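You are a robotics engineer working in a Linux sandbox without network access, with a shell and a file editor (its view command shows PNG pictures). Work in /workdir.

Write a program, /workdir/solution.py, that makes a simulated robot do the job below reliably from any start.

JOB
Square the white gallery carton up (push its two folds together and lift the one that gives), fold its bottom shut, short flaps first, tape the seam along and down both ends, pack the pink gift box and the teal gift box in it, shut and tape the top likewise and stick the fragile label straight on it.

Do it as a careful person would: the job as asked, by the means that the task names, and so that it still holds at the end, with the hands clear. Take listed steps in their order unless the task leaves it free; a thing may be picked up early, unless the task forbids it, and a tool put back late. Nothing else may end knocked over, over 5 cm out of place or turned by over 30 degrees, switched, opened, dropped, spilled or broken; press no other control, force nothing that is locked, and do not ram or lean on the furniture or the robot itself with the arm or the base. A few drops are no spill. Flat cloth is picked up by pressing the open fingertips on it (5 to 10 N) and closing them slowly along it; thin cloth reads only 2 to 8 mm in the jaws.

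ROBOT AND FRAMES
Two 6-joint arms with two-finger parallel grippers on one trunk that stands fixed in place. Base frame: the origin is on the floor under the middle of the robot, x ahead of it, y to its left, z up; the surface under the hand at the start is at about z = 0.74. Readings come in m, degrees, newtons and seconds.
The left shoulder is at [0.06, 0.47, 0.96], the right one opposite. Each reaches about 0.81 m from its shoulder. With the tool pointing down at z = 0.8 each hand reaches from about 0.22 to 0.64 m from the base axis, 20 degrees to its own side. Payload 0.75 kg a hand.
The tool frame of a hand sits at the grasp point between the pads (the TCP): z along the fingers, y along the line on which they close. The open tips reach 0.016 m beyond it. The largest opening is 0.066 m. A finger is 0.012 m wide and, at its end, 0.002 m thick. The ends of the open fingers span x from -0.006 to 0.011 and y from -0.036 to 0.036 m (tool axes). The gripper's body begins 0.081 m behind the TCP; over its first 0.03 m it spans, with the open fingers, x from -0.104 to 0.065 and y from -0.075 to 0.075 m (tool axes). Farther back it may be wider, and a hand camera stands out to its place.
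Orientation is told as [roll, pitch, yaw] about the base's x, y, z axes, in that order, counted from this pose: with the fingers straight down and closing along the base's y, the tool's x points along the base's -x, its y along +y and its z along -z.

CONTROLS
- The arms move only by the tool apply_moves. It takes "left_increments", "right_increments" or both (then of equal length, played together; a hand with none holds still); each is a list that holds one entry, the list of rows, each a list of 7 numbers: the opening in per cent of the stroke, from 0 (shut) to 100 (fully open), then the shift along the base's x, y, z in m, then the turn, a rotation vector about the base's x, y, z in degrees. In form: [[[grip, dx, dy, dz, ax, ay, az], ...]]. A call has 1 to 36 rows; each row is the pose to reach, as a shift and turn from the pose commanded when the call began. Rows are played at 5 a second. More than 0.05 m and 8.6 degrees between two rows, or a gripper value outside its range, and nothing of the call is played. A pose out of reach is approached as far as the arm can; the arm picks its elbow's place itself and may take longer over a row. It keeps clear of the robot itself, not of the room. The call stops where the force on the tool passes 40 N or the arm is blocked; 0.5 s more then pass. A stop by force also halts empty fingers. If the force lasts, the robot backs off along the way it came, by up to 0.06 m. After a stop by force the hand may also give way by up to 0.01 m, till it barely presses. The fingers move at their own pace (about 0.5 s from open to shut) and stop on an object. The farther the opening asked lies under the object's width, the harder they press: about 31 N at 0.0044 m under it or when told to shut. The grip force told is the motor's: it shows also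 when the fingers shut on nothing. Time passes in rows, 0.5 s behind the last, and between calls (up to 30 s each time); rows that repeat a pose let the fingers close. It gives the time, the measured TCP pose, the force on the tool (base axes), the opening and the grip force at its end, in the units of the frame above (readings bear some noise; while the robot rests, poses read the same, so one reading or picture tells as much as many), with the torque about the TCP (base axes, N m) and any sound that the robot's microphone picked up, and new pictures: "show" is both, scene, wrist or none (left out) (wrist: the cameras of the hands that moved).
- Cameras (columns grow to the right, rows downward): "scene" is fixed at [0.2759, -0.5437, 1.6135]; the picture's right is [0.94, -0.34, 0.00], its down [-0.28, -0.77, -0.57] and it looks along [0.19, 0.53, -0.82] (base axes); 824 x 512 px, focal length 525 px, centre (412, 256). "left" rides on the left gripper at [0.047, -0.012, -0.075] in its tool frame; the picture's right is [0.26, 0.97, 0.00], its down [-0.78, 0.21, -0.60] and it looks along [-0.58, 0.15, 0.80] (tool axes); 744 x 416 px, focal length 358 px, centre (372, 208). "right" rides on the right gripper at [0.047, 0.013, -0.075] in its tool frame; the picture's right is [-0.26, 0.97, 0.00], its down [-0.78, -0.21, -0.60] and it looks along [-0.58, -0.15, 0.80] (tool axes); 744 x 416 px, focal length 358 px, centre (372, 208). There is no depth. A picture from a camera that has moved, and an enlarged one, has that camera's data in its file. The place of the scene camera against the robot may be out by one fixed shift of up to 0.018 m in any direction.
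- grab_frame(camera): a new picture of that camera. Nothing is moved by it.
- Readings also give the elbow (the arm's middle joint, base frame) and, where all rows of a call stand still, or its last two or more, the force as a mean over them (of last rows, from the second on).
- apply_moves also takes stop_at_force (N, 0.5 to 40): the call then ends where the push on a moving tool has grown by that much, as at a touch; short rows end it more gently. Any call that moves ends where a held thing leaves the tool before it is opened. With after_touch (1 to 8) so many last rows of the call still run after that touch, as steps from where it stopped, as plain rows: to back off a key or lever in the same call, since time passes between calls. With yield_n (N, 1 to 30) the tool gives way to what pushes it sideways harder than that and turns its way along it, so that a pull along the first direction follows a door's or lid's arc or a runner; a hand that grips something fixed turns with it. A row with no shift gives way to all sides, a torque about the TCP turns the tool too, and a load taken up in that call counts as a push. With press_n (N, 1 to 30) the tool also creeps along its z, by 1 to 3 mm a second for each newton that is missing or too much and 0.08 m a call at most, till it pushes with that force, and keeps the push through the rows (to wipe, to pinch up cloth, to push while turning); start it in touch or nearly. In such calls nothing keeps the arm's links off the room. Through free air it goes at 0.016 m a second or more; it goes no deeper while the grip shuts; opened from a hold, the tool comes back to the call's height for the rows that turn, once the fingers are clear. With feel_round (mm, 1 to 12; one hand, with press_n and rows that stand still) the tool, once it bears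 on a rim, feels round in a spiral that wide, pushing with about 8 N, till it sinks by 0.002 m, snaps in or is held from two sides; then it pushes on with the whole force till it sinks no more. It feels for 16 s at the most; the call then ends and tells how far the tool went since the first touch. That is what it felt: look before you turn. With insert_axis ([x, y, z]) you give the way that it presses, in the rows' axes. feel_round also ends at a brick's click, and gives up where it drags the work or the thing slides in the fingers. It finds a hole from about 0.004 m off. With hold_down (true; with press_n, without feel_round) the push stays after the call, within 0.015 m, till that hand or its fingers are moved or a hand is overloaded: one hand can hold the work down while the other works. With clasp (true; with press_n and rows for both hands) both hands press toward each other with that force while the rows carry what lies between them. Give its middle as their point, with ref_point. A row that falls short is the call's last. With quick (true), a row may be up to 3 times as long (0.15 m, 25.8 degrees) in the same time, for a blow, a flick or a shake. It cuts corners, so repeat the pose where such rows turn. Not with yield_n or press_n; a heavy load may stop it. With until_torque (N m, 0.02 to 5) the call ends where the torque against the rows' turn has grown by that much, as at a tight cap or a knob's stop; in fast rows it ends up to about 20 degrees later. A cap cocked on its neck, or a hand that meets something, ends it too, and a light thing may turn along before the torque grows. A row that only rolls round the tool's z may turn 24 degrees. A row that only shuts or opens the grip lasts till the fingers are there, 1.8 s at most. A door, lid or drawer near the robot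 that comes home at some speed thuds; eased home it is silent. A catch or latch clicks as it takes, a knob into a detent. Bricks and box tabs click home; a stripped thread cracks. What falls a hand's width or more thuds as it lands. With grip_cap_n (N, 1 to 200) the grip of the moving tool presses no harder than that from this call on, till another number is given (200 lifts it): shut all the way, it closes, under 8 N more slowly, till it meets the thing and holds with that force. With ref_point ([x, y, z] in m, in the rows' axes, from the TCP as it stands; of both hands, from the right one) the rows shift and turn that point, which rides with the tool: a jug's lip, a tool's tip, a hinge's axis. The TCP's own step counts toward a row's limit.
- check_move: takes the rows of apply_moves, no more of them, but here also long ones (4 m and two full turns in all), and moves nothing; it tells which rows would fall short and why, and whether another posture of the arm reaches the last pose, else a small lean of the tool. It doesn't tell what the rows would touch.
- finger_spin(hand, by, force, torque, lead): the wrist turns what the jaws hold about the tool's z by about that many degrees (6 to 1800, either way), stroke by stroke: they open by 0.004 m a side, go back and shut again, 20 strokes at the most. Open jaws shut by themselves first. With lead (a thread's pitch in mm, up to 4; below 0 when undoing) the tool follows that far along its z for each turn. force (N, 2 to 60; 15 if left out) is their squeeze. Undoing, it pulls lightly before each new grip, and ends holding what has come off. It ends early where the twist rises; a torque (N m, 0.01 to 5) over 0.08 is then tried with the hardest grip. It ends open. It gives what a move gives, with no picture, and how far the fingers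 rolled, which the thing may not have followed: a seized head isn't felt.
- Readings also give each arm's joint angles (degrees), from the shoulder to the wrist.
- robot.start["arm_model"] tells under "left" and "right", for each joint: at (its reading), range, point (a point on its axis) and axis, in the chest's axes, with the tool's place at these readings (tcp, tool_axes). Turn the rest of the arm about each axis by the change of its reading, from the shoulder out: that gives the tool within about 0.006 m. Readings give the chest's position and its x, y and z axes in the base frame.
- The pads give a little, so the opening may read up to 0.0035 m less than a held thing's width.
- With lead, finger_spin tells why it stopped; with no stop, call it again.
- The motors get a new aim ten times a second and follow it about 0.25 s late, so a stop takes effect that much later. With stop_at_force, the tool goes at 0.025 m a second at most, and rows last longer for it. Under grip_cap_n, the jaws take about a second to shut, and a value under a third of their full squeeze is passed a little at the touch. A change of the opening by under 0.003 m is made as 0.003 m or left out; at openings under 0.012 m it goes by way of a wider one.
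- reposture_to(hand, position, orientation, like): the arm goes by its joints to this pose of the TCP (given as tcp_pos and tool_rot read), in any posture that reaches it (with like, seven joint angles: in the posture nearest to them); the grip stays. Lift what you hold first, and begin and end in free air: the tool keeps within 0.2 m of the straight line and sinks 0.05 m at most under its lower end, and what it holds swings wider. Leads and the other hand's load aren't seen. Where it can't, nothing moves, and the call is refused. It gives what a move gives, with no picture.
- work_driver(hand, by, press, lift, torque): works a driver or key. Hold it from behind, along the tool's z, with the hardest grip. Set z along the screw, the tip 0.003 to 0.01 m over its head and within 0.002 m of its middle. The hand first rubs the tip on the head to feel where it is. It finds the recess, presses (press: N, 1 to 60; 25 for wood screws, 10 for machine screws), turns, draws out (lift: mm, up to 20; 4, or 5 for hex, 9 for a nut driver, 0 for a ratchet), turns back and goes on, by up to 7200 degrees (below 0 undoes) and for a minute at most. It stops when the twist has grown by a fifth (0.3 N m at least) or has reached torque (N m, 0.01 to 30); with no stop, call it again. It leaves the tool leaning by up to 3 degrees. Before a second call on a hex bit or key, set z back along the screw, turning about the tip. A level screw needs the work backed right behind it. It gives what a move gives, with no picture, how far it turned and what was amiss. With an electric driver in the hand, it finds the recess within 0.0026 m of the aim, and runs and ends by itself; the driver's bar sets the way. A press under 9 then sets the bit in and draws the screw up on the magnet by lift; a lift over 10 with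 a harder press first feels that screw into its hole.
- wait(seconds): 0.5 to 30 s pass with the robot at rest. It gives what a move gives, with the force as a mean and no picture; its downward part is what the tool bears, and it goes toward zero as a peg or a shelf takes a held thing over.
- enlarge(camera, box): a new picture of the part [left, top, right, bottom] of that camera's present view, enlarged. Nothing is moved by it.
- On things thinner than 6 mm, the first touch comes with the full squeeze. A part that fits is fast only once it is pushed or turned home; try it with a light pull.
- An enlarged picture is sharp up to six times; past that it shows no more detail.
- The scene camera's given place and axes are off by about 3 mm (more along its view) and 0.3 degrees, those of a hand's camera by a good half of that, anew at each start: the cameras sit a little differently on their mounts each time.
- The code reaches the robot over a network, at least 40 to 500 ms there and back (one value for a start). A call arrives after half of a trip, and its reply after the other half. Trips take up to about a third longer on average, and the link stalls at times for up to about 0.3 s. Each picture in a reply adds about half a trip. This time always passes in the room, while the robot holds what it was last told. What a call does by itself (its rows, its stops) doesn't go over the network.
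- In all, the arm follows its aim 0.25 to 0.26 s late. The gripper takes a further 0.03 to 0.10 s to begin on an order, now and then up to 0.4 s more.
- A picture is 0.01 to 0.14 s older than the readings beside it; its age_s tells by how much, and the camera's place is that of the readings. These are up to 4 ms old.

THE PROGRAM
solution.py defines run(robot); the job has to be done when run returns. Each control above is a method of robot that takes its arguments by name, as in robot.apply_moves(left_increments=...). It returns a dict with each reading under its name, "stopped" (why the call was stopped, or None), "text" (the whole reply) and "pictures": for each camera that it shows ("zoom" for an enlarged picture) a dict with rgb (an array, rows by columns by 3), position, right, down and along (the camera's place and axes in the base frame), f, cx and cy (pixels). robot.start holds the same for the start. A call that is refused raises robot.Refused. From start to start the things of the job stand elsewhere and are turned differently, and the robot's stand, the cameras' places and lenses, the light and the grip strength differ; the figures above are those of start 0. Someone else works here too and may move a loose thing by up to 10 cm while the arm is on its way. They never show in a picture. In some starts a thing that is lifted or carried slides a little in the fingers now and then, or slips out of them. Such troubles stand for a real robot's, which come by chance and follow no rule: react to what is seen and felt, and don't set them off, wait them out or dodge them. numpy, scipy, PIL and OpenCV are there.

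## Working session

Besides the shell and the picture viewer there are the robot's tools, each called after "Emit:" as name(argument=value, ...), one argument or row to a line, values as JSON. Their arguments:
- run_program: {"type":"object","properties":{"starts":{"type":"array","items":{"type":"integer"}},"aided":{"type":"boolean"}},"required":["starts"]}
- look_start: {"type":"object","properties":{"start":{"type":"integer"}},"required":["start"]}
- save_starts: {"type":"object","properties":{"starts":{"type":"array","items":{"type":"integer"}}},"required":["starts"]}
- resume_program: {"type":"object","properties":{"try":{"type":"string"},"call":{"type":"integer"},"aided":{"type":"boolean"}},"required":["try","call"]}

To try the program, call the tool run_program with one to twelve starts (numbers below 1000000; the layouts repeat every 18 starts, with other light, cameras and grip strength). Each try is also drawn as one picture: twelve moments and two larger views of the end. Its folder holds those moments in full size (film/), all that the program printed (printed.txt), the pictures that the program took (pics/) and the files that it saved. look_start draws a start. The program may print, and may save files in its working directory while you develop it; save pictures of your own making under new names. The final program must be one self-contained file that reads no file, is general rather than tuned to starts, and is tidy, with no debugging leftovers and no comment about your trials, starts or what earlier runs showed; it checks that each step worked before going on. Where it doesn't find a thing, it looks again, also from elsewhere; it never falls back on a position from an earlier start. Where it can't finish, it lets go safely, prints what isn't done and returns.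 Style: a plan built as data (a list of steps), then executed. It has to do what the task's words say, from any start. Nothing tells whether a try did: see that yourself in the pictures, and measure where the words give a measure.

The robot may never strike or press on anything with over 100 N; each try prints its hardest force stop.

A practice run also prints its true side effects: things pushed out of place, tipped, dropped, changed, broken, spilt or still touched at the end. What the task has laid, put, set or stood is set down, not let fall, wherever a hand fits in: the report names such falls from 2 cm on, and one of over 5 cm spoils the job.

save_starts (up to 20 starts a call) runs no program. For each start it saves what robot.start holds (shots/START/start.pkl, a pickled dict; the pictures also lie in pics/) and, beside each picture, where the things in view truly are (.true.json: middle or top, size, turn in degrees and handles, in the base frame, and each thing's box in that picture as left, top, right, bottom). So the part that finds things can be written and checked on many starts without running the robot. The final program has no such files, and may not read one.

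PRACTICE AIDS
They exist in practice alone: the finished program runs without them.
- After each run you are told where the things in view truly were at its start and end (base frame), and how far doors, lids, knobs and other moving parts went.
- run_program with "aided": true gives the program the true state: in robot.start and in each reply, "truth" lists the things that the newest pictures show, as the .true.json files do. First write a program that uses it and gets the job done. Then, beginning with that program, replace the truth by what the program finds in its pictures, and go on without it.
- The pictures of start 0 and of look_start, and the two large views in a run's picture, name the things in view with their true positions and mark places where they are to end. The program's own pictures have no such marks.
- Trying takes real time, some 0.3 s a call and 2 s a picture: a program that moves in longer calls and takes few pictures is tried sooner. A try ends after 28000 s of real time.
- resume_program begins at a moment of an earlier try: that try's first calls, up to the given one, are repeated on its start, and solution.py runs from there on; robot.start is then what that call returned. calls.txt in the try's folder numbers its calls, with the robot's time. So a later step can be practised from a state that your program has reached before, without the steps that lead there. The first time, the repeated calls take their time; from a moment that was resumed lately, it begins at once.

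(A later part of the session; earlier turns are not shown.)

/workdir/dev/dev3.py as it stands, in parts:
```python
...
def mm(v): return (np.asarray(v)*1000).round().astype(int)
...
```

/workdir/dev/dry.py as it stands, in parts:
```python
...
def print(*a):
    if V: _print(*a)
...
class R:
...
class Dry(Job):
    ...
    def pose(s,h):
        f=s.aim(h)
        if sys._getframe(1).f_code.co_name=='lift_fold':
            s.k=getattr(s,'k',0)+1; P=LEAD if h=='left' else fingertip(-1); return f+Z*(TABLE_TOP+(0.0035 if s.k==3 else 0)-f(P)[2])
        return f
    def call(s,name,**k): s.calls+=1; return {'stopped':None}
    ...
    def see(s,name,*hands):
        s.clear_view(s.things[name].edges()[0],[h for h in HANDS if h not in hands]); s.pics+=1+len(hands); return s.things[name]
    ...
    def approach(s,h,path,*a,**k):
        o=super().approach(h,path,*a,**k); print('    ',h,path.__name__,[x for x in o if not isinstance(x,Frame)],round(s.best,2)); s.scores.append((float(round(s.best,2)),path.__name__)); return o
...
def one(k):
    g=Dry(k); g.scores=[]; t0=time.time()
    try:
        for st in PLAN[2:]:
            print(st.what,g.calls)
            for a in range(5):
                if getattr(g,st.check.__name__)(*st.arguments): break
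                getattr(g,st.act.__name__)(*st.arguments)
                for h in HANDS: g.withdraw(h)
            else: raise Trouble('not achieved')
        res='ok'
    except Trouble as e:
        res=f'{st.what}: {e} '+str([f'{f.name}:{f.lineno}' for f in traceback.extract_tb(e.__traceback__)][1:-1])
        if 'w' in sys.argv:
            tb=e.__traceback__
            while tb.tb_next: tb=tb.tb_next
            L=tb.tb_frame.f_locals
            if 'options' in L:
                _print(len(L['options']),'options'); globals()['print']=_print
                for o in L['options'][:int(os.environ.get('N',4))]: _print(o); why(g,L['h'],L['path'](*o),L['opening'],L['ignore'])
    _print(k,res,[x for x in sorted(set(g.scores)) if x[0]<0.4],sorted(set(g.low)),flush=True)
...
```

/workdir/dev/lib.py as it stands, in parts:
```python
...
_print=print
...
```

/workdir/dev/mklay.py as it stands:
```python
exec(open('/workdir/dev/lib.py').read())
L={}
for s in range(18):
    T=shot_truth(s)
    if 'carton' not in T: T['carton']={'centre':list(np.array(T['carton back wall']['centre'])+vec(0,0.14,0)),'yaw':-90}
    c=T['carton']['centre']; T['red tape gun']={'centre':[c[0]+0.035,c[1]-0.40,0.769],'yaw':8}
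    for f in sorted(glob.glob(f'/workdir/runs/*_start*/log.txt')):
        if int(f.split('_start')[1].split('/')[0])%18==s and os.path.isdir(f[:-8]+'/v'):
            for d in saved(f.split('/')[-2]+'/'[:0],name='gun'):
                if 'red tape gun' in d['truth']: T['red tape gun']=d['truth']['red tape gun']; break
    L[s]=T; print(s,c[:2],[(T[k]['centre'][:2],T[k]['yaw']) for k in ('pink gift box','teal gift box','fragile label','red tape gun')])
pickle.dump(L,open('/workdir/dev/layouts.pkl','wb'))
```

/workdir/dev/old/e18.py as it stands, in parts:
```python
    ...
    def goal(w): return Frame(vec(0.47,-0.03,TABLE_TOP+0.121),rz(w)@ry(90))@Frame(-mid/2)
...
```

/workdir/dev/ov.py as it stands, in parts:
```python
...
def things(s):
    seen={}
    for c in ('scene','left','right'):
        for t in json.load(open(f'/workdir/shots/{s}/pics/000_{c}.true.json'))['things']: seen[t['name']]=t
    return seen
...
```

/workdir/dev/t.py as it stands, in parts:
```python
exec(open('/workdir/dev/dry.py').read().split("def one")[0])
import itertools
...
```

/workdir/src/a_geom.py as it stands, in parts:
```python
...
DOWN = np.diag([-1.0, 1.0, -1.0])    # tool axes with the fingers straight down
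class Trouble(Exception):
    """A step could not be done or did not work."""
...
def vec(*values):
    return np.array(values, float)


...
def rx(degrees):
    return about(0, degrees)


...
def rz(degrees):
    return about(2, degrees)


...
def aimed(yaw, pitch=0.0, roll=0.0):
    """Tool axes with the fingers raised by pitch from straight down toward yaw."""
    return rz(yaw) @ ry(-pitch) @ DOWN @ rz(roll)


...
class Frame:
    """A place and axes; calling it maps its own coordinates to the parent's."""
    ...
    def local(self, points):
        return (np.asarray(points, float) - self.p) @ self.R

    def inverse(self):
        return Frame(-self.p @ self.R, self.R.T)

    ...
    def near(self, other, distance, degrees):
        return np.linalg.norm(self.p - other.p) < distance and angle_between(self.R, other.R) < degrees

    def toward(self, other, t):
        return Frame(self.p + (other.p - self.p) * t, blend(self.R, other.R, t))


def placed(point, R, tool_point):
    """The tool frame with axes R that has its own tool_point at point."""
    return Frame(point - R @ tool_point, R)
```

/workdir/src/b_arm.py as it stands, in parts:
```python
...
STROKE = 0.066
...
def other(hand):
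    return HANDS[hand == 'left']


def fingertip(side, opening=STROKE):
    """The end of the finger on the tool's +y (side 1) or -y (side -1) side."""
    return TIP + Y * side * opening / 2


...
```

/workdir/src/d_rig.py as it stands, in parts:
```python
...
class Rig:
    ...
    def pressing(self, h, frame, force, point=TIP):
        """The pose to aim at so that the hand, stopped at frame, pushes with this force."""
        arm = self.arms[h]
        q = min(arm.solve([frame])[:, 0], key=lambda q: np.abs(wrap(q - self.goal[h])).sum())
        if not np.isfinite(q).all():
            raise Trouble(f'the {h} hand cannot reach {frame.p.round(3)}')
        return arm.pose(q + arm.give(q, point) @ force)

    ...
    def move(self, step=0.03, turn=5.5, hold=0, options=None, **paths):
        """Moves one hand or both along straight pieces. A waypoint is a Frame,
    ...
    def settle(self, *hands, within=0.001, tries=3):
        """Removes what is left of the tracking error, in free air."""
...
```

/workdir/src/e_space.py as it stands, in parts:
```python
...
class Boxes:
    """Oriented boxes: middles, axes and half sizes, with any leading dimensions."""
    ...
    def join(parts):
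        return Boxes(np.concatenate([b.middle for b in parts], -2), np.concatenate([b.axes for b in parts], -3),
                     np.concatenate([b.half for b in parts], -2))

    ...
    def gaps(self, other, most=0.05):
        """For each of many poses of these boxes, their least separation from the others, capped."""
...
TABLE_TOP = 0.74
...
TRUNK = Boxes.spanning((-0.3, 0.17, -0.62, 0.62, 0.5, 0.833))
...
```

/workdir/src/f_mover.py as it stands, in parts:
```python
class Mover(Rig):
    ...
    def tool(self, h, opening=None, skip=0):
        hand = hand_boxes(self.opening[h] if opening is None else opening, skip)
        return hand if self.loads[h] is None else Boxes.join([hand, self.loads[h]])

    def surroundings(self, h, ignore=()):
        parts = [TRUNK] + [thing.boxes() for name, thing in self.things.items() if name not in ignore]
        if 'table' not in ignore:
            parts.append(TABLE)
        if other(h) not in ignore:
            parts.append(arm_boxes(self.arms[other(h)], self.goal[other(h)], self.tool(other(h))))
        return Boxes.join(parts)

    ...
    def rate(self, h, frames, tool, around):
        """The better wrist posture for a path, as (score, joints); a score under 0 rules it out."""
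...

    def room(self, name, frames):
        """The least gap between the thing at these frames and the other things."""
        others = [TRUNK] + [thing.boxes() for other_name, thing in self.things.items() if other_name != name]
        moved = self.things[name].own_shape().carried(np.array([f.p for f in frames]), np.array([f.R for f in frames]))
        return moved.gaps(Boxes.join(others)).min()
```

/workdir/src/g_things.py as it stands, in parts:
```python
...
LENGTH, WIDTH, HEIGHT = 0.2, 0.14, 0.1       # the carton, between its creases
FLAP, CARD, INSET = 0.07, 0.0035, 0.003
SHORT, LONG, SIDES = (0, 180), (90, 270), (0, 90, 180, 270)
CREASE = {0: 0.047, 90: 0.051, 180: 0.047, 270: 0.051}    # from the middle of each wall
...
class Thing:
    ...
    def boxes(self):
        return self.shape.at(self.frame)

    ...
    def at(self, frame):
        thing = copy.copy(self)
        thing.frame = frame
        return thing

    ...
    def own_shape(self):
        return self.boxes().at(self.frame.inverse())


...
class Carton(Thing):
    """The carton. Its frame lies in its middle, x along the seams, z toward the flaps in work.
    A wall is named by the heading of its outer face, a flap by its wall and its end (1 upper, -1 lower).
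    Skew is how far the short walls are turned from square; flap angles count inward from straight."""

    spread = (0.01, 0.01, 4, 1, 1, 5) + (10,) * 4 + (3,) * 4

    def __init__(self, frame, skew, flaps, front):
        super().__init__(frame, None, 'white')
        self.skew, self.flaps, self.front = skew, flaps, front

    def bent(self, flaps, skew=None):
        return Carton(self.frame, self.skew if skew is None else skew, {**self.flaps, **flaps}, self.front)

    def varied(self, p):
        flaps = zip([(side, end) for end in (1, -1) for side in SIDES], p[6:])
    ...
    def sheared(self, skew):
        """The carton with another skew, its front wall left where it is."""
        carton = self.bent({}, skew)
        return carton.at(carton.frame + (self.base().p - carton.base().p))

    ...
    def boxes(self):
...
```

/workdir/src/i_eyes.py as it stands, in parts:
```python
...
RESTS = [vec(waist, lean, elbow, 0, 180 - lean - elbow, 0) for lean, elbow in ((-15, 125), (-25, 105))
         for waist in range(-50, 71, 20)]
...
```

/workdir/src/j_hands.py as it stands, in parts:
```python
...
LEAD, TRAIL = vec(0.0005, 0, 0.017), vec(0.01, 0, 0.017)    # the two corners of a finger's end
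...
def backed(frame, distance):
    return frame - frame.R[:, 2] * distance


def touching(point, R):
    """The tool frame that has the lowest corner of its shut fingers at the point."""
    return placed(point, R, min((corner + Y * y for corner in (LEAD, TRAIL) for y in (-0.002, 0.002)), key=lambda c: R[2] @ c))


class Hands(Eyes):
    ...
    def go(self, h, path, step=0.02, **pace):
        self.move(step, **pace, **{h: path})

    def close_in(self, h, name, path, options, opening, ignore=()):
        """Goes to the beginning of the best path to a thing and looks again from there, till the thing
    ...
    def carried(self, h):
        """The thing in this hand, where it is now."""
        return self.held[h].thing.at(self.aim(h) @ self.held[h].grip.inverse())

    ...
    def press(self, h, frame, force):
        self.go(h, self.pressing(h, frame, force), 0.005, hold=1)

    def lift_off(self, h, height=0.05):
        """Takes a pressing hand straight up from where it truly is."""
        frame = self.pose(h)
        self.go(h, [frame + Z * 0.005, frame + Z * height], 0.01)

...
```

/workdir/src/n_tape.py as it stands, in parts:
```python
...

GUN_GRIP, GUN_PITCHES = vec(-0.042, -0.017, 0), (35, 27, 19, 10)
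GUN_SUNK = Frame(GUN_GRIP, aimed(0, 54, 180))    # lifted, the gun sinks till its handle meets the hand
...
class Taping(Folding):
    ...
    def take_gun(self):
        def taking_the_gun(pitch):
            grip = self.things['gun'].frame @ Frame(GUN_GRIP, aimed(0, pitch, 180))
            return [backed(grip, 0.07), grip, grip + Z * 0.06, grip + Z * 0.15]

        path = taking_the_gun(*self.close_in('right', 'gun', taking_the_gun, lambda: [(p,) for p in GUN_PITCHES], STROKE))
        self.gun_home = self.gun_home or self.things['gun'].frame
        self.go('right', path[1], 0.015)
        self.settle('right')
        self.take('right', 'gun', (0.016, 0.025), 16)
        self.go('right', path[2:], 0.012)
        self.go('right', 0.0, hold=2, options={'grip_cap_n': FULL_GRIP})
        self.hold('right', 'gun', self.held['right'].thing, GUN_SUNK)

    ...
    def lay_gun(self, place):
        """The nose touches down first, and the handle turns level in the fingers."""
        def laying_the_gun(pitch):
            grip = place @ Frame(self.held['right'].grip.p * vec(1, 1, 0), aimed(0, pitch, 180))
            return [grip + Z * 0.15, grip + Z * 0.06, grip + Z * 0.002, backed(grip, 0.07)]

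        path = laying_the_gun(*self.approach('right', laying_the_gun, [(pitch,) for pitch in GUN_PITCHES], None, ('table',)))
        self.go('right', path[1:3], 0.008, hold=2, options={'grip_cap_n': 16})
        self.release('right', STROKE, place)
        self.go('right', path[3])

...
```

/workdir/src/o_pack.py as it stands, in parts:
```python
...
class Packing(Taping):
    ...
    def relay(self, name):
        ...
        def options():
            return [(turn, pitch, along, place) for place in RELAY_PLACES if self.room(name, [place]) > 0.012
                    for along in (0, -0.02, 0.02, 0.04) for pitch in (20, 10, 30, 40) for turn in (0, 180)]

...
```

```bash
cd /workdir; cat > src/k_square.py <<'E'


# -------------------------------------------------------- squaring the carton

FLAT = -76    # under this skew, the carton counts as flat


class Squaring(Hands):
    """Opens the flat carton and sets it square."""

    def is_square(self):
        return abs(self.see('carton').skew) < 11

    def square_up(self):
        carton, place = self.things['carton'], self.handy_place()
        if not carton.base().near(place, 0.014, 5):
            self.slide(place)
        elif carton.skew < FLAT:
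            self.lift_fold()
        else:
            self.push_wall()

    def handy_place(self):
        """A place for the carton's base, near its own, with the open end toward the left arm and room to unfold."""
        carton = self.things['carton']
        ys = np.clip(carton.base().p[1] + vec(0, -0.02, 0.02, -0.04, 0.04, -0.07, 0.07), -0.17, -0.02)
        places = [Frame(vec(0.46, y, carton.base().p[2]), rz(np.interp(y, (-0.17, -0.02), (-23, -10)))) for y in ys]
        return max(places, key=lambda place: min(0.004, *(
            self.room('carton', [place @ shape.base().inverse() @ shape.frame], shape)
            for shape in (carton.sheared(-88), carton.sheared(45)))))

    def slide(self, place):
        """Drags the lying carton by two fingertips pressed on the layer that rests on the table."""
        flat = self.things['carton'].skew < FLAT

        def on(base, yaw, pitch, roll, height=0.0):
            point = vec(0, -0.05, 1.6 * CARD + height) if flat else vec(-0.111, -0.03, height)
            return touching(base(point), base.R @ aimed(yaw, pitch, roll))

        def sliding_the_carton(*option):
            base = self.things['carton'].base()
            return [on(base, *option, 0.05) - base.R[:, 0] * 0.025, on(base, *option, 0.008), on(place, *option)]

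        where = self.close_in('right', 'carton', sliding_the_carton, lambda: [
            (yaw, pitch, roll) for pitch in ((15, 30) if flat else (48, 40, 33)) for yaw in ((0, 30, 60) if flat else (0,))
            for roll in (0, 180)], STROKE)
        carton = self.things['carton']
        self.go('right', on(carton.base(), *where, 0.008), 0.01)
        self.go('right', [self.pressing('right', on(carton.base().toward(place, t), *where), -Z * 6)
                          for t in np.linspace(0, 1, 6)], 0.005, turn=2, hold=1)
        self.things['carton'] = carton.at(place @ carton.base().inverse() @ carton.frame)
        self.lift_off('right', 0.012)
        self.go('right', on(place, *where, 0.05) - place.R[:, 0] * 0.025)

    def scoop(self, x, angle, radius=0.127, out=0.004):
        """The right hand, with its lower finger under the wall that rises at this angle to the free fold."""
        base = self.things['carton'].base()
        point = vec(x, -LENGTH / 2, 0) + rx(-angle) @ vec(0, -radius, -out)
        return placed(base(point), base.R @ rx(45) @ DOWN, fingertip(-1))

    def lift_fold(self):
        """The left hand holds the lower layer down by the ledge that its longer flap leaves;
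        the right one gets a finger under the fold that gives and swings it up toward the other."""
        def pin(lean, x, z):
            base = self.things['carton'].base()
            return placed(base(x - CREASE[0] - FLAP, -0.015, z - CARD), base.R @ rx(-lean) @ aimed(0, 28), LEAD)

        def under(radius, z):
            return self.scoop(-0.1, 0, radius, CARD - z)

        def pinning_the_ledge(lean):
            return [pin(lean, -0.014, 0.04), pin(lean, 0, 0.005)]

        def lifting_the_fold():
            return [under(0.155, 0.04), under(0.131, 0.001), self.scoop(-0.1, 35), self.scoop(-0.1, 70)]

        self.close_in('right', 'carton', lifting_the_fold, lambda: [()], STROKE)
        lean, = self.close_in('left', 'carton', pinning_the_ledge, lambda: [(0,), (10,), (20,)], 0.0)
        self.move(0.01, left=pin(lean, -0.012, 0.012), right=under(0.148, 0.008))
        self.settle('left', 'right')
        self.move(0.004, hold=1, left=pin(lean, -0.012, -0.003), right=under(0.148, -0.005))
        left, right = self.pose('left')(LEAD)[2] - TABLE_TOP, self.pose('right')(fingertip(-1))[2] - TABLE_TOP
        self.move(0.004, left=pin(lean, -0.01, left + 0.004), right=under(0.146, right + 0.001))
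        self.settle('left')
        self.go('left', pin(lean, 0.003, left + 0.004), 0.003, hold=1)
        print('at edge', (self.things['carton'].base().local(self.pose('left')(LEAD)) * 1000).round(1))
        self.go('left', pin(lean, 0.002, left - 0.008), 0.003, hold=1)
        ledge = self.pose('left')(LEAD)[2] - TABLE_TOP - left
        print('touch', mm([left, right]), 'ledge', round(ledge * 1000, 1), (self.things['carton'].base().local(self.pose('left')(LEAD)) * 1000).round(1))
        if not 0.0003 < ledge < 0.0045:
            raise Trouble('the finger has missed the lower flap')
        self.go('right', under(0.13, right + 0.001), 0.003)
        self.go('right', [self.scoop(-0.1, angle) for angle in range(10, 71, 10)], 0.01, hold=3)
        self.go('right', [self.scoop(-0.1, angle) for angle in range(60, 14, -5)] + [self.scoop(-0.1, 15, 0.17)], 0.01)
        self.things['carton'] = self.things['carton'].sheared(-63)
        self.lift_off('left', 0.015)
        self.go('left', pin(lean, -0.014, 0.04))

    def push_wall(self):
        """With the lower flap held down, pushes the short wall far past upright, since it springs back."""
        def pin(lean, pitch, roll, y, x=0.0, z=0.0):
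            base = self.things['carton'].base()
            return touching(base(x - 0.111, y, z), base.R @ rx(-lean) @ aimed(0, pitch, roll))

        def holding_the_flap(*option):
            return [pin(*option, -0.022, 0.05), pin(*option, -0.014, 0.012), pin(*option)]

        def pushing_the_wall():
            start = self.things['carton'].skew + 90
            return ([self.scoop(-0.02, start, 0.15, 0.02), self.scoop(-0.02, start, 0.127, 0.015)]
                    + [self.scoop(-0.02, angle) for angle in np.linspace(start, 145, 20)])

        where = self.close_in('left', 'carton', holding_the_flap, lambda: [
            (lean, pitch, roll, y) for y in (-0.02, 0, 0.02) for lean in (0, 12) for pitch in (48, 52)
            for roll in (0, 90, -90)], 0.0)
        self.approach('right', pushing_the_wall, [()], STROKE, ('carton',))
        self.go('left', [pin(*where, -0.014, 0.012), pin(*where, 0, 0.008)], 0.008)
        self.press('left', pin(*where), -Z * 8)
        self.go('right', pushing_the_wall()[1:], 0.015)
        self.call('wait', seconds=4)
        self.go('right', [self.scoop(-0.02, angle) for angle in range(140, 74, -5)] + [self.scoop(-0.02, 75, 0.15, 0.04)], 0.012)
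        self.things['carton'] = self.things['carton'].sheared(-5)
        self.lift_off('left', 0.012)
        self.go('left', pin(*where, -0.022, 0.05))
E
python3 - <<'E'
s=open('src/f_mover.py').read()
a=s.index("    def room(")
s=s[:a]+'''    def room(self, name, frames, thing=None):
        """The least gap between the thing at these frames and the other things."""
        others = [TRUNK] + [one.boxes() for other_name, one in self.things.items() if other_name != name]
        shape = (thing or self.things[name]).own_shape()
        return shape.carried(np.array([f.p for f in frames]), np.array([f.R for f in frames])).gaps(Boxes.join(others)).min()
'''
open('src/f_mover.py','w').write(s)
s=open('src/g_things.py').read()
s=s.replace('''    spread = (0.01, 0.01, 4, 1, 1, 5) + (10,) * 4 + (3,) * 4

''','''''').replace('''    def bent(self''','''    @property
    def spread(self):
        """A flap stays straight until it is bent; the carton can rock only where it stands on its flaps."""
        upright = self.frame.R[2, 2] > 0.7
        flaps = [10 if end == 1 and upright or 4 < self.flaps[side, end] < 80 else 0.3 for end in (1, -1) for side in SIDES]
        rock = 0.8 if abs(self.frame.R[2, 2]) > 0.7 else 0.05
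        return 0.01, 0.01, 4, rock, rock, 5, *flaps

    def bent(self''')
open('src/g_things.py','w').write(s)
s=open('dev/dry.py').read()
s=s.replace("s.k=getattr(s,'k',0)+1; P=LEAD","s.k=getattr(s,'k',0)+1; P=LEAD").replace("0.0035 if s.k==3","0.002 if s.k>=3").replace("for a in range(5):","for a in range(7):")
open('dev/dry.py','w').write(s)
E
time python3 dev/dry.py
```

```text
1 ok [(0.28, 'dabbing_the_label'), (0.3, 'laying_the_label')] ['run_strip:158 r-trunk 3', 'run_strip:159 r-trunk 3']
0 ok [(0.3, 'relaying_a_box'), (0.32, 'dabbing_the_label'), (0.39, 'laying_the_label')] ['run_strip:158 r-trunk 3', 'run_strip:159 r-trunk 3']
3 tape the bottom: the right hand has no posture for taking the gun ['tape:51', 'tape:90', 'take_gun:23', 'close_in:27', 'approach:55', 'approach:69', 'choose:61'] [] []
2 ok [(0.28, 'dabbing_the_label')] ['run_strip:158 r-trunk 3', 'run_strip:159 r-trunk 3']
4 ok [(0.3, 'laying_the_label'), (0.31, 'dabbing_the_label'), (0.34, 'starting_the_strip')] ['push_wall:118 l-trunk 3', 'run_strip:158 r-trunk 3', 'run_strip:159 r-trunk 3']
5 ok [(0.19, 'laying_the_gun'), (0.2, 'taking_the_gun'), (0.28, 'dabbing_the_label'), (0.39, 'taking_the_label')] ['run_strip:158 r-trunk 3', 'run_strip:159 r-trunk 3']
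7 tape the bottom: the right hand has no posture for taking the gun ['tape:51', 'tape:90', 'take_gun:23', 'close_in:27', 'approach:55', 'approach:69', 'choose:61'] [] []
8 tape the bottom: the right hand has no posture for taking the gun ['tape:51', 'tape:90', 'take_gun:23', 'close_in:27', 'approach:55', 'approach:69', 'choose:61'] [] []
6 ok [(0.32, 'dabbing_the_label'), (0.39, 'laying_the_label')] ['run_strip:158 r-trunk 3', 'run_strip:159 r-trunk 3']
9 pack the teal gift box: the left hand has no posture for relaying a box ['pack:48', 'relay:68', 'close_in:27', 'approach:55', 'approach:69', 'choose:61'] [] []
10 ok [(0.32, 'dabbing_the_label'), (0.39, 'laying_the_label')] ['run_strip:158 r-trunk 3', 'run_strip:159 r-trunk 3']
11 ok [(0.28, 'dabbing_the_label'), (0.39, 'laying_the_label')] ['run_strip:158 r-trunk 3', 'run_strip:159 r-trunk 3']
12 ok [(0.32, 'dabbing_the_label'), (0.39, 'laying_the_label')] ['run_strip:158 r-trunk 3', 'run_strip:159 r-trunk 3']
13 pack the teal gift box: the left hand has no posture for relaying a box ['pack:48', 'relay:68', 'close_in:27', 'approach:55', 'approach:69', 'choose:61'] [] []
14 pack the teal gift box: the left hand has no posture for relaying a box ['pack:48', 'relay:68', 'close_in:27', 'approach:55', 'approach:69', 'choose:61'] [] []
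15 pack the teal gift box: the left hand has no posture for relaying a box ['pack:48', 'relay:68', 'close_in:27', 'approach:55', 'approach:69', 'choose:61'] [] []
16 tape the bottom: the right hand has no posture for taking the gun ['tape:51', 'tape:90', 'take_gun:23', 'close_in:27', 'approach:55', 'approach:69', 'choose:61'] [] []
17 ok [(0.28, 'dabbing_the_label'), (0.39, 'laying_the_label')] ['run_strip:158 r-trunk 3', 'run_strip:159 r-trunk 3']
real	1m3.104s
user	1m52.429s
sys	0m3.041s
```

```bash
cd /workdir; python3 dev/dry.py 3 w | cut -c1-200; N=8 python3 dev/dry.py 9 w | cut -c1-200;  python3 dev/mklay.py | cut -c1-150 | sed 's/np.float64//g'
```

```text
4 options
(35,)
 leeway [17.0, 2.0, -7.0, -17.0] q4 [9.0, 19.0, 1.0, -18.0] q2min 138.0
(27,)
 leeway [17.0, 14.0, 12.0, 1.0] q4 [7.0, 8.0, 9.0, 29.0] q2min 132.0
(19,)
 leeway [2.0, 7.0, 1.0, -1.0] q4 [21.0, 9.0, 21.0, 40.0] q2min 126.0
(10,)
 leeway [-2.0, -1.0, -2.0, -3.0] q4 [34.0, 22.0, 34.0, 51.0] q2min 119.0
3 tape the bottom: the right hand has no posture for taking the gun ['tape:51', 'tape:90', 'take_gun:23', 'close_in:27', 'approach:55', 'approach:69', 'choose:61'] [] []
96 options
(0, 20, 0, <__main__.Frame object at 0x7f076658f490>)
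 leeway [31.0, 25.0, 30.0, 16.0, 12.0, 18.0] q4 [51.0, 44.0, 49.0, 52.0, 47.0, 54.0] q2min 56.0
    feeder [20, -10, 12, 20, 20, 20] box 6 of 10
(180, 20, 0, <__main__.Frame object at 0x7f076658f490>)
 leeway [9.0, 5.0, 8.0, 16.0, 12.0, 18.0] q4 [96.0, 89.0, 94.0, 52.0, 47.0, 54.0] q2min 40.0
    feeder [20, -5, 12, 20, 20, 20] box 7 of 10
(0, 10, 0, <__main__.Frame object at 0x7f076658f490>)
 leeway [28.0, 22.0, 26.0, 5.0, 1.0, 5.0] q4 [60.0, 53.0, 58.0, 75.0, 69.0, 77.0] q2min 30.0
    feeder [20, -5, 17, 20, 20, 20] box 6 of 10
    carton [20, 20, 20, 20, 11, 20] box 1 of 10
(180, 10, 0, <__main__.Frame object at 0x7f076658f490>)
 leeway [18.0, 13.0, 17.0, 5.0, 1.0, 5.0] q4 [82.0, 75.0, 80.0, 75.0, 69.0, 77.0] q2min 30.0
    feeder [20, -4, 17, 20, 20, 20] box 5 of 10
    carton [20, 20, 20, 20, 11, 20] box 1 of 10
(0, 30, 0, <__main__.Frame object at 0x7f076658f490>)
 leeway [33.0, 26.0, 31.0, 22.0, 18.0, 24.0] q4 [45.0, 40.0, 44.0, 33.0, 28.0, 35.0] q2min 71.0
    feeder [20, -10, 6, 20, 20, 20] box 6 of 10
(180, 30, 0, <__main__.Frame object at 0x7f076658f490>)
 leeway [nan, nan, nan, nan, nan, nan] q4 [nan, nan, nan, nan, nan, nan] q2min nan
(0, 40, 0, <__main__.Frame object at 0x7f076658f490>)
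 leeway [33.0, 25.0, 31.0, 26.0, 20.0, 27.0] q4 [44.0, 40.0, 43.0, 15.0, 10.0, 17.0] q2min 83.0
    feeder [14, -10, -1, 20, 20, 20] box 6 of 10
(180, 40, 0, <__main__.Frame object at 0x7f076658f490>)
 leeway [nan, nan, nan, nan, nan, nan] q4 [nan, nan, nan, nan, nan, nan] q2min nan
9 pack the teal gift box: the left hand has no posture for relaying a box ['pack:48', 'relay:68', 'close_in:27', 'approach:55', 'approach:69', 'choose:61'] [] []
0 [0.47, -0.123] [([0.365, 0.158], -86.0), ([0.498, 0.142], -96.0), ([0.591, 0.168], -96.0), ([0.505, -0.523], 8)]
1 [(0.52), (-0.16999999999999998)] [([0.409, 0.09], -75.0), ([0.528, 0.114], -74.0), ([0.648, 0.107], -89.0), ([0.547, -0.597], -5
2 [0.52, -0.12] [([0.408, 0.117], -95.0), ([0.548, 0.159], -75.0), ([0.647, 0.14], -91.0), ([0.558, -0.536], 1.0)]
3 [0.42, -0.02] [([0.307, 0.255], -101.0), ([0.438, 0.261], -112.0), ([0.54, 0.263], -86.0), ([0.45499999999999996, -0.42000000000000004], 8)]
4 [0.419, -0.072] [([0.304, 0.213], -76.0), ([0.417, 0.17], -101.0), ([0.531, 0.221], -100.0), ([0.45399999999999996, -0.47200000000000003], 8)]
5 [0.42, -0.12] [([0.33, 0.139], -87.0), ([0.414, 0.127], -99.0), ([0.522, 0.158], -79.0), ([0.462, -0.505], -2.0)]
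6 [0.47, -0.02] [([0.379, 0.22], -93.0), ([0.473, 0.229], -105.0), ([0.585, 0.26], -93.0), ([0.503, -0.453], 10.0)]
7 [0.42, -0.02] [([0.302, 0.265], -81.0), ([0.408, 0.231], -88.0), ([0.542, 0.253], -86.0), ([0.45499999999999996, -0.42000000000000004], 8)]
8 [0.42, -0.02] [([0.304, 0.223], -79.0), ([0.434, 0.27], -120.0), ([0.548, 0.262], -82.0), ([0.45499999999999996, -0.42000000000000004], 8)]
9 [0.47, -0.12] [([0.38, 0.121], -83.0), ([0.477, 0.134], -87.0), ([0.584, 0.148], -88.0), ([0.505, -0.52], 8)]
10 [0.47, -0.07] [([0.384, 0.211], -86.0), ([0.47, 0.209], -83.0), ([0.586, 0.203], -84.0), ([0.505, -0.47000000000000003], 8)]
11 [0.42, -0.07] [([0.307, 0.181], -75.0), ([0.414, 0.178], -98.0), ([0.548, 0.209], -85.0), ([0.45499999999999996, -0.47000000000000003], 8)]
12 [0.467, -0.122] [([0.384, 0.135], -81.0), ([0.475, 0.17], -82.0), ([0.595, 0.151], -95.0), ([0.502, -0.522], 8)]
13 [0.42, -0.17] [([0.321, 0.111], -72.0), ([0.42, 0.093], -92.0), ([0.524, 0.097], -70.0), ([0.45499999999999996, -0.5700000000000001], 8)]
14 [(0.52), (-0.12)] [([0.42, 0.136], -100.0), ([0.527, 0.148], -85.0), ([0.638, 0.158], -85.0), ([(0.555), (-
15 [0.42, -0.12] [([0.311, 0.145], -89.0), ([0.435, 0.158], -94.0), ([0.536, 0.142], -86.0), ([0.45499999999999996, -0.52], 8)]
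16 [0.42, -0.02] [([0.306, 0.225], -108.0), ([0.43, 0.257], -107.0), ([0.55, 0.254], -86.0), ([0.45499999999999996, -0.42000000000000004], 8)]
17 [0.42, -0.07] [([0.33, 0.168], -72.0), ([0.423, 0.19], -93.0), ([0.554, 0.19], -90.0), ([0.45499999999999996, -0.47000000000000003], 8)]
```

```bash
cd /workdir; python3 - <<'E'
s=open('src/k_square.py').read()
s=s.replace('''        if not carton.base().near(place, 0.014, 5):
            self.slide(place)
        elif carton.skew < FLAT:
''','''        flat = carton.skew < FLAT
        if not carton.base().near(place, *((0.014, 5) if flat else (0.03, 10))):
            self.slide(place)
        elif flat:
''')
open('src/k_square.py','w').write(s)
s=open('src/o_pack.py').read()
s=s.replace("for along in (0, -0.02, 0.02, 0.04) for pitch in (20, 10, 30, 40)","for along in (0, -0.02, 0.02, -0.04, 0.04) for pitch in (20, 10, 30, 40)")
open('src/o_pack.py','w').write(s)
s=open('src/n_tape.py').read()
s=s.replace("GUN_GRIP, GUN_PITCHES = vec(-0.042, -0.017, 0), (35, 27, 19, 10)","""GUN_GRIP = vec(-0.042, -0.017, 0)
GUN_SLANTS = [(lean, pitch) for lean in (0, 7, -7) for pitch in (35, 44, 27, 19, 10)]    # of the hand that takes it""")
s=s.replace('''        def taking_the_gun(pitch):
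            grip = self.things['gun'].frame @ Frame(GUN_GRIP, aimed(0, pitch, 180))''','''        def taking_the_gun(lean, pitch):
            grip = self.things['gun'].frame @ Frame(GUN_GRIP, rx(lean) @ aimed(0, pitch, 180))''')
s=s.replace("lambda: [(p,) for p in GUN_PITCHES]","lambda: GUN_SLANTS")
s=s.replace('''        def laying_the_gun(pitch):
            grip = place @ Frame(self.held['right'].grip.p * vec(1, 1, 0), aimed(0, pitch, 180))''','''        def laying_the_gun(lean, pitch):
            grip = place @ Frame(self.held['right'].grip.p * vec(1, 1, 0), rx(lean) @ aimed(0, pitch, 180))''')
s=s.replace("[(pitch,) for pitch in GUN_PITCHES]","GUN_SLANTS")
open('src/n_tape.py','w').write(s)
E
cat > dev/t.py <<'E'
exec(open('/workdir/dev/dry.py').read().split("def one")[0])
g=Dry(3); g.things={}; g.goal['left']=RESTS[0]; T=g.tool('right',STROKE,2); A=g.surroundings('right')
for yaw in (-15,0,15):
  _print('yaw',yaw)
  for x in (.40,.43,.46,.5,.55,.6):
    row=[]
    for y in (-.33,-.38,-.43,-.48,-.53,-.58,-.63):
        best=(-1,0)
        for lean,pitch in GUN_SLANTS:
            grip=Frame(vec(x,y,.769),rz(yaw))@Frame(GUN_GRIP,rx(lean)@aimed(0,pitch,180))
            sc=g.rate('right',[backed(grip,0.07),grip,grip+Z*.06,grip+Z*.15],T,A)[0]*(1-0.5*(lean!=0))
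            best=max(best,(sc,lean,pitch))
        row.append(f'{best[0]:.1f}/{best[1]}/{best[-1]}'.ljust(10))
    _print(x,' '.join(row))
E
python3 dev/t.py; python3 dev/dry.py 9 13 14 15 3 7 8 16
```

```text
yaw -15
0.4 0.9/0/27   0.9/0/10   0.9/0/10   0.7/0/19   0.2/-7/10  0.4/7/10   0.8/0/10  
0.43 0.9/0/35   0.9/0/10   0.9/0/10   0.6/0/10   0.3/-7/10  0.3/7/19   0.9/0/19  
0.46 0.9/0/44   0.9/0/44   0.9/0/44   0.8/0/19   0.4/-7/19  0.3/7/19   0.7/0/19  
0.5 0.9/0/10   0.9/0/10   0.9/0/10   0.9/0/19   0.4/-7/19  0.2/7/19   0.5/7/19  
0.55 0.9/0/10   0.9/0/10   0.9/0/10   0.9/0/19   0.4/-7/19  0.3/-7/27  0.4/7/27  
0.6 0.9/0/10   0.9/0/10   0.9/0/10   0.9/0/19   0.5/0/27   0.3/-7/27  0.3/7/27  
yaw 0
0.4 0.9/0/10   0.8/0/10   0.3/-7/10  0.4/7/10   0.9/0/10   0.9/0/10   0.9/0/10  
0.43 0.9/0/10   0.7/0/19   0.3/-7/10  0.3/7/10   0.7/0/19   0.9/0/10   0.9/0/10  
0.46 0.9/0/10   0.8/0/19   0.4/-7/19  0.4/7/19   0.9/0/19   0.9/0/10   0.9/0/10  
0.5 0.9/0/10   0.7/0/19   0.3/-7/19  0.3/7/19   0.8/0/19   0.9/0/10   0.9/0/10  
0.55 0.9/0/19   0.5/0/19   0.3/-7/27  0.3/7/27   0.6/0/19   0.9/0/19   0.9/0/10  
0.6 0.9/0/19   0.6/0/27   0.3/-7/27  0.3/7/27   0.7/0/27   0.9/0/19   0.9/0/10  
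yaw 15
0.4 0.3/-7/10  0.3/7/10   0.7/0/19   0.9/0/10   0.9/0/10   0.9/0/10   0.9/0/10  
0.43 0.4/-7/19  0.3/7/19   0.7/0/19   0.9/0/10   0.9/0/10   0.9/0/10   0.9/0/10  
0.46 0.3/-7/19  0.4/7/19   0.9/0/19   0.9/0/10   0.9/0/10   0.9/0/10   0.9/0/10  
0.5 0.2/-7/19  0.5/7/19   0.9/0/19   0.9/0/10   0.9/0/10   0.9/0/10   0.9/0/10  
0.55 0.3/7/27   0.5/0/27   0.9/0/19   0.9/0/10   0.9/0/10   0.9/0/10   0.9/0/10  
0.6 0.3/7/27   0.6/0/27   0.9/0/19   0.9/0/10   0.9/0/10   0.9/0/10   0.9/0/10  
9 ok [(0.23, 'relaying_a_box'), (0.28, 'dabbing_the_label')] ['run_strip:159 r-trunk 3', 'run_strip:160 r-trunk 3']
13 ok [(0.22, 'relaying_a_box'), (0.28, 'dabbing_the_label'), (0.3, 'laying_the_label'), (0.31, 'taking_the_label')] ['run_strip:159 r-trunk 3', 'run_strip:160 r-trunk 3']
15 fold the short flaps of the top: the right hand cannot reach [ 0.438 -0.272  0.947] (joints [  15.   19.   91.   30.   78. -178.]) ['fold_short_flaps:27', 'squeeze_short_flaps:77', 'move:159'] [] []
14 ok [(0.32, 'dabbing_the_label')] ['run_strip:159 r-trunk 3', 'run_strip:160 r-trunk 3']
3 fold the short flaps of the top: the right hand cannot reach [ 0.438 -0.272  0.947] (joints [  15.   19.   91.   30.   78. -178.]) ['fold_short_flaps:27', 'squeeze_short_flaps:77', 'move:159'] [] []
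7 ok [(0.28, 'dabbing_the_label'), (0.39, 'laying_the_label')] ['run_strip:159 r-trunk 3', 'run_strip:160 r-trunk 3']
8 ok [(0.28, 'dabbing_the_label'), (0.39, 'laying_the_label')] ['run_strip:159 r-trunk 3', 'run_strip:160 r-trunk 3']
16 ok [(0.28, 'dabbing_the_label'), (0.39, 'laying_the_label')] ['run_strip:159 r-trunk 3', 'run_strip:160 r-trunk 3']
```

```bash
cd /workdir; sed -n '76,78p' src/m_fold.py; WHY=folding_a_short_flap python3 dev/dry.py 15 | cut -c1-220 | tail -14
```

```text
            self.overbend[self.end, side] = ends[h]
        self.move(0.01, **{h: at(h, start(h), rolls[h], 0.008) for h in sides})
        self.settle(*sides)
 leeway [10.0, 14.0, 12.0, 9.0, 7.0, 5.0, 3.0, 2.0, 0.0, 1.0, 1.0] q4 [104.0, 91.0, 87.0, 83.0, 80.0, 77.0, 74.0, 72.0, 71.0, 70.0, 70.0] q2min 52.0
[90]
 leeway [50.0, 44.0, 39.0, 34.0, 29.0, 24.0, 22.0, 18.0, 16.0, 17.0, 18.0] q4 [39.0, 34.0, 41.0, 48.0, 55.0, 59.0, 61.0, 67.0, 71.0, 71.0, 69.0] q2min 41.0
[-90]
 leeway [51.0, 45.0, 41.0, 36.0, 30.0, 26.0, 23.0, 20.0, 18.0, 18.0, 20.0] q4 [37.0, 32.0, 39.0, 46.0, 53.0, 57.0, 60.0, 65.0, 69.0, 69.0, 67.0] q2min 45.0
[90]
 leeway [14.0, 17.0, 22.0, 26.0, 29.0, 30.0, 30.0, 30.0, 29.0, 29.0, 28.0] q4 [110.0, 100.0, 94.0, 88.0, 81.0, 76.0, 72.0, 68.0, 65.0, 64.0, 64.0] q2min 32.0
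[-90]
 leeway [21.0, 24.0, 27.0, 25.0, 22.0, 19.0, 16.0, 13.0, 11.0, 11.0, 11.0] q4 [103.0, 95.0, 90.0, 84.0, 77.0, 72.0, 67.0, 64.0, 61.0, 60.0, 60.0] q2min 50.0
[90]
 leeway [40.0, 33.0, 29.0, 25.0, 21.0, 18.0, 15.0, 13.0, 11.0, 12.0, 13.0] q4 [43.0, 36.0, 41.0, 47.0, 51.0, 53.0, 57.0, 61.0, 64.0, 63.0, 61.0] q2min 44.0
[-90]
 leeway [43.0, 35.0, 31.0, 27.0, 23.0, 21.0, 18.0, 16.0, 14.0, 15.0, 16.0] q4 [40.0, 33.0, 38.0, 44.0, 48.0, 50.0, 53.0, 57.0, 60.0, 60.0, 58.0] q2min 51.0
15 fold the short flaps of the top: the right hand cannot reach [ 0.438 -0.272  0.947] (joints [  15.   19.   91.   30.   78. -178.]) ['fold_short_flaps:27', 'squeeze_short_flaps:77', 'move:159'] [] []
```

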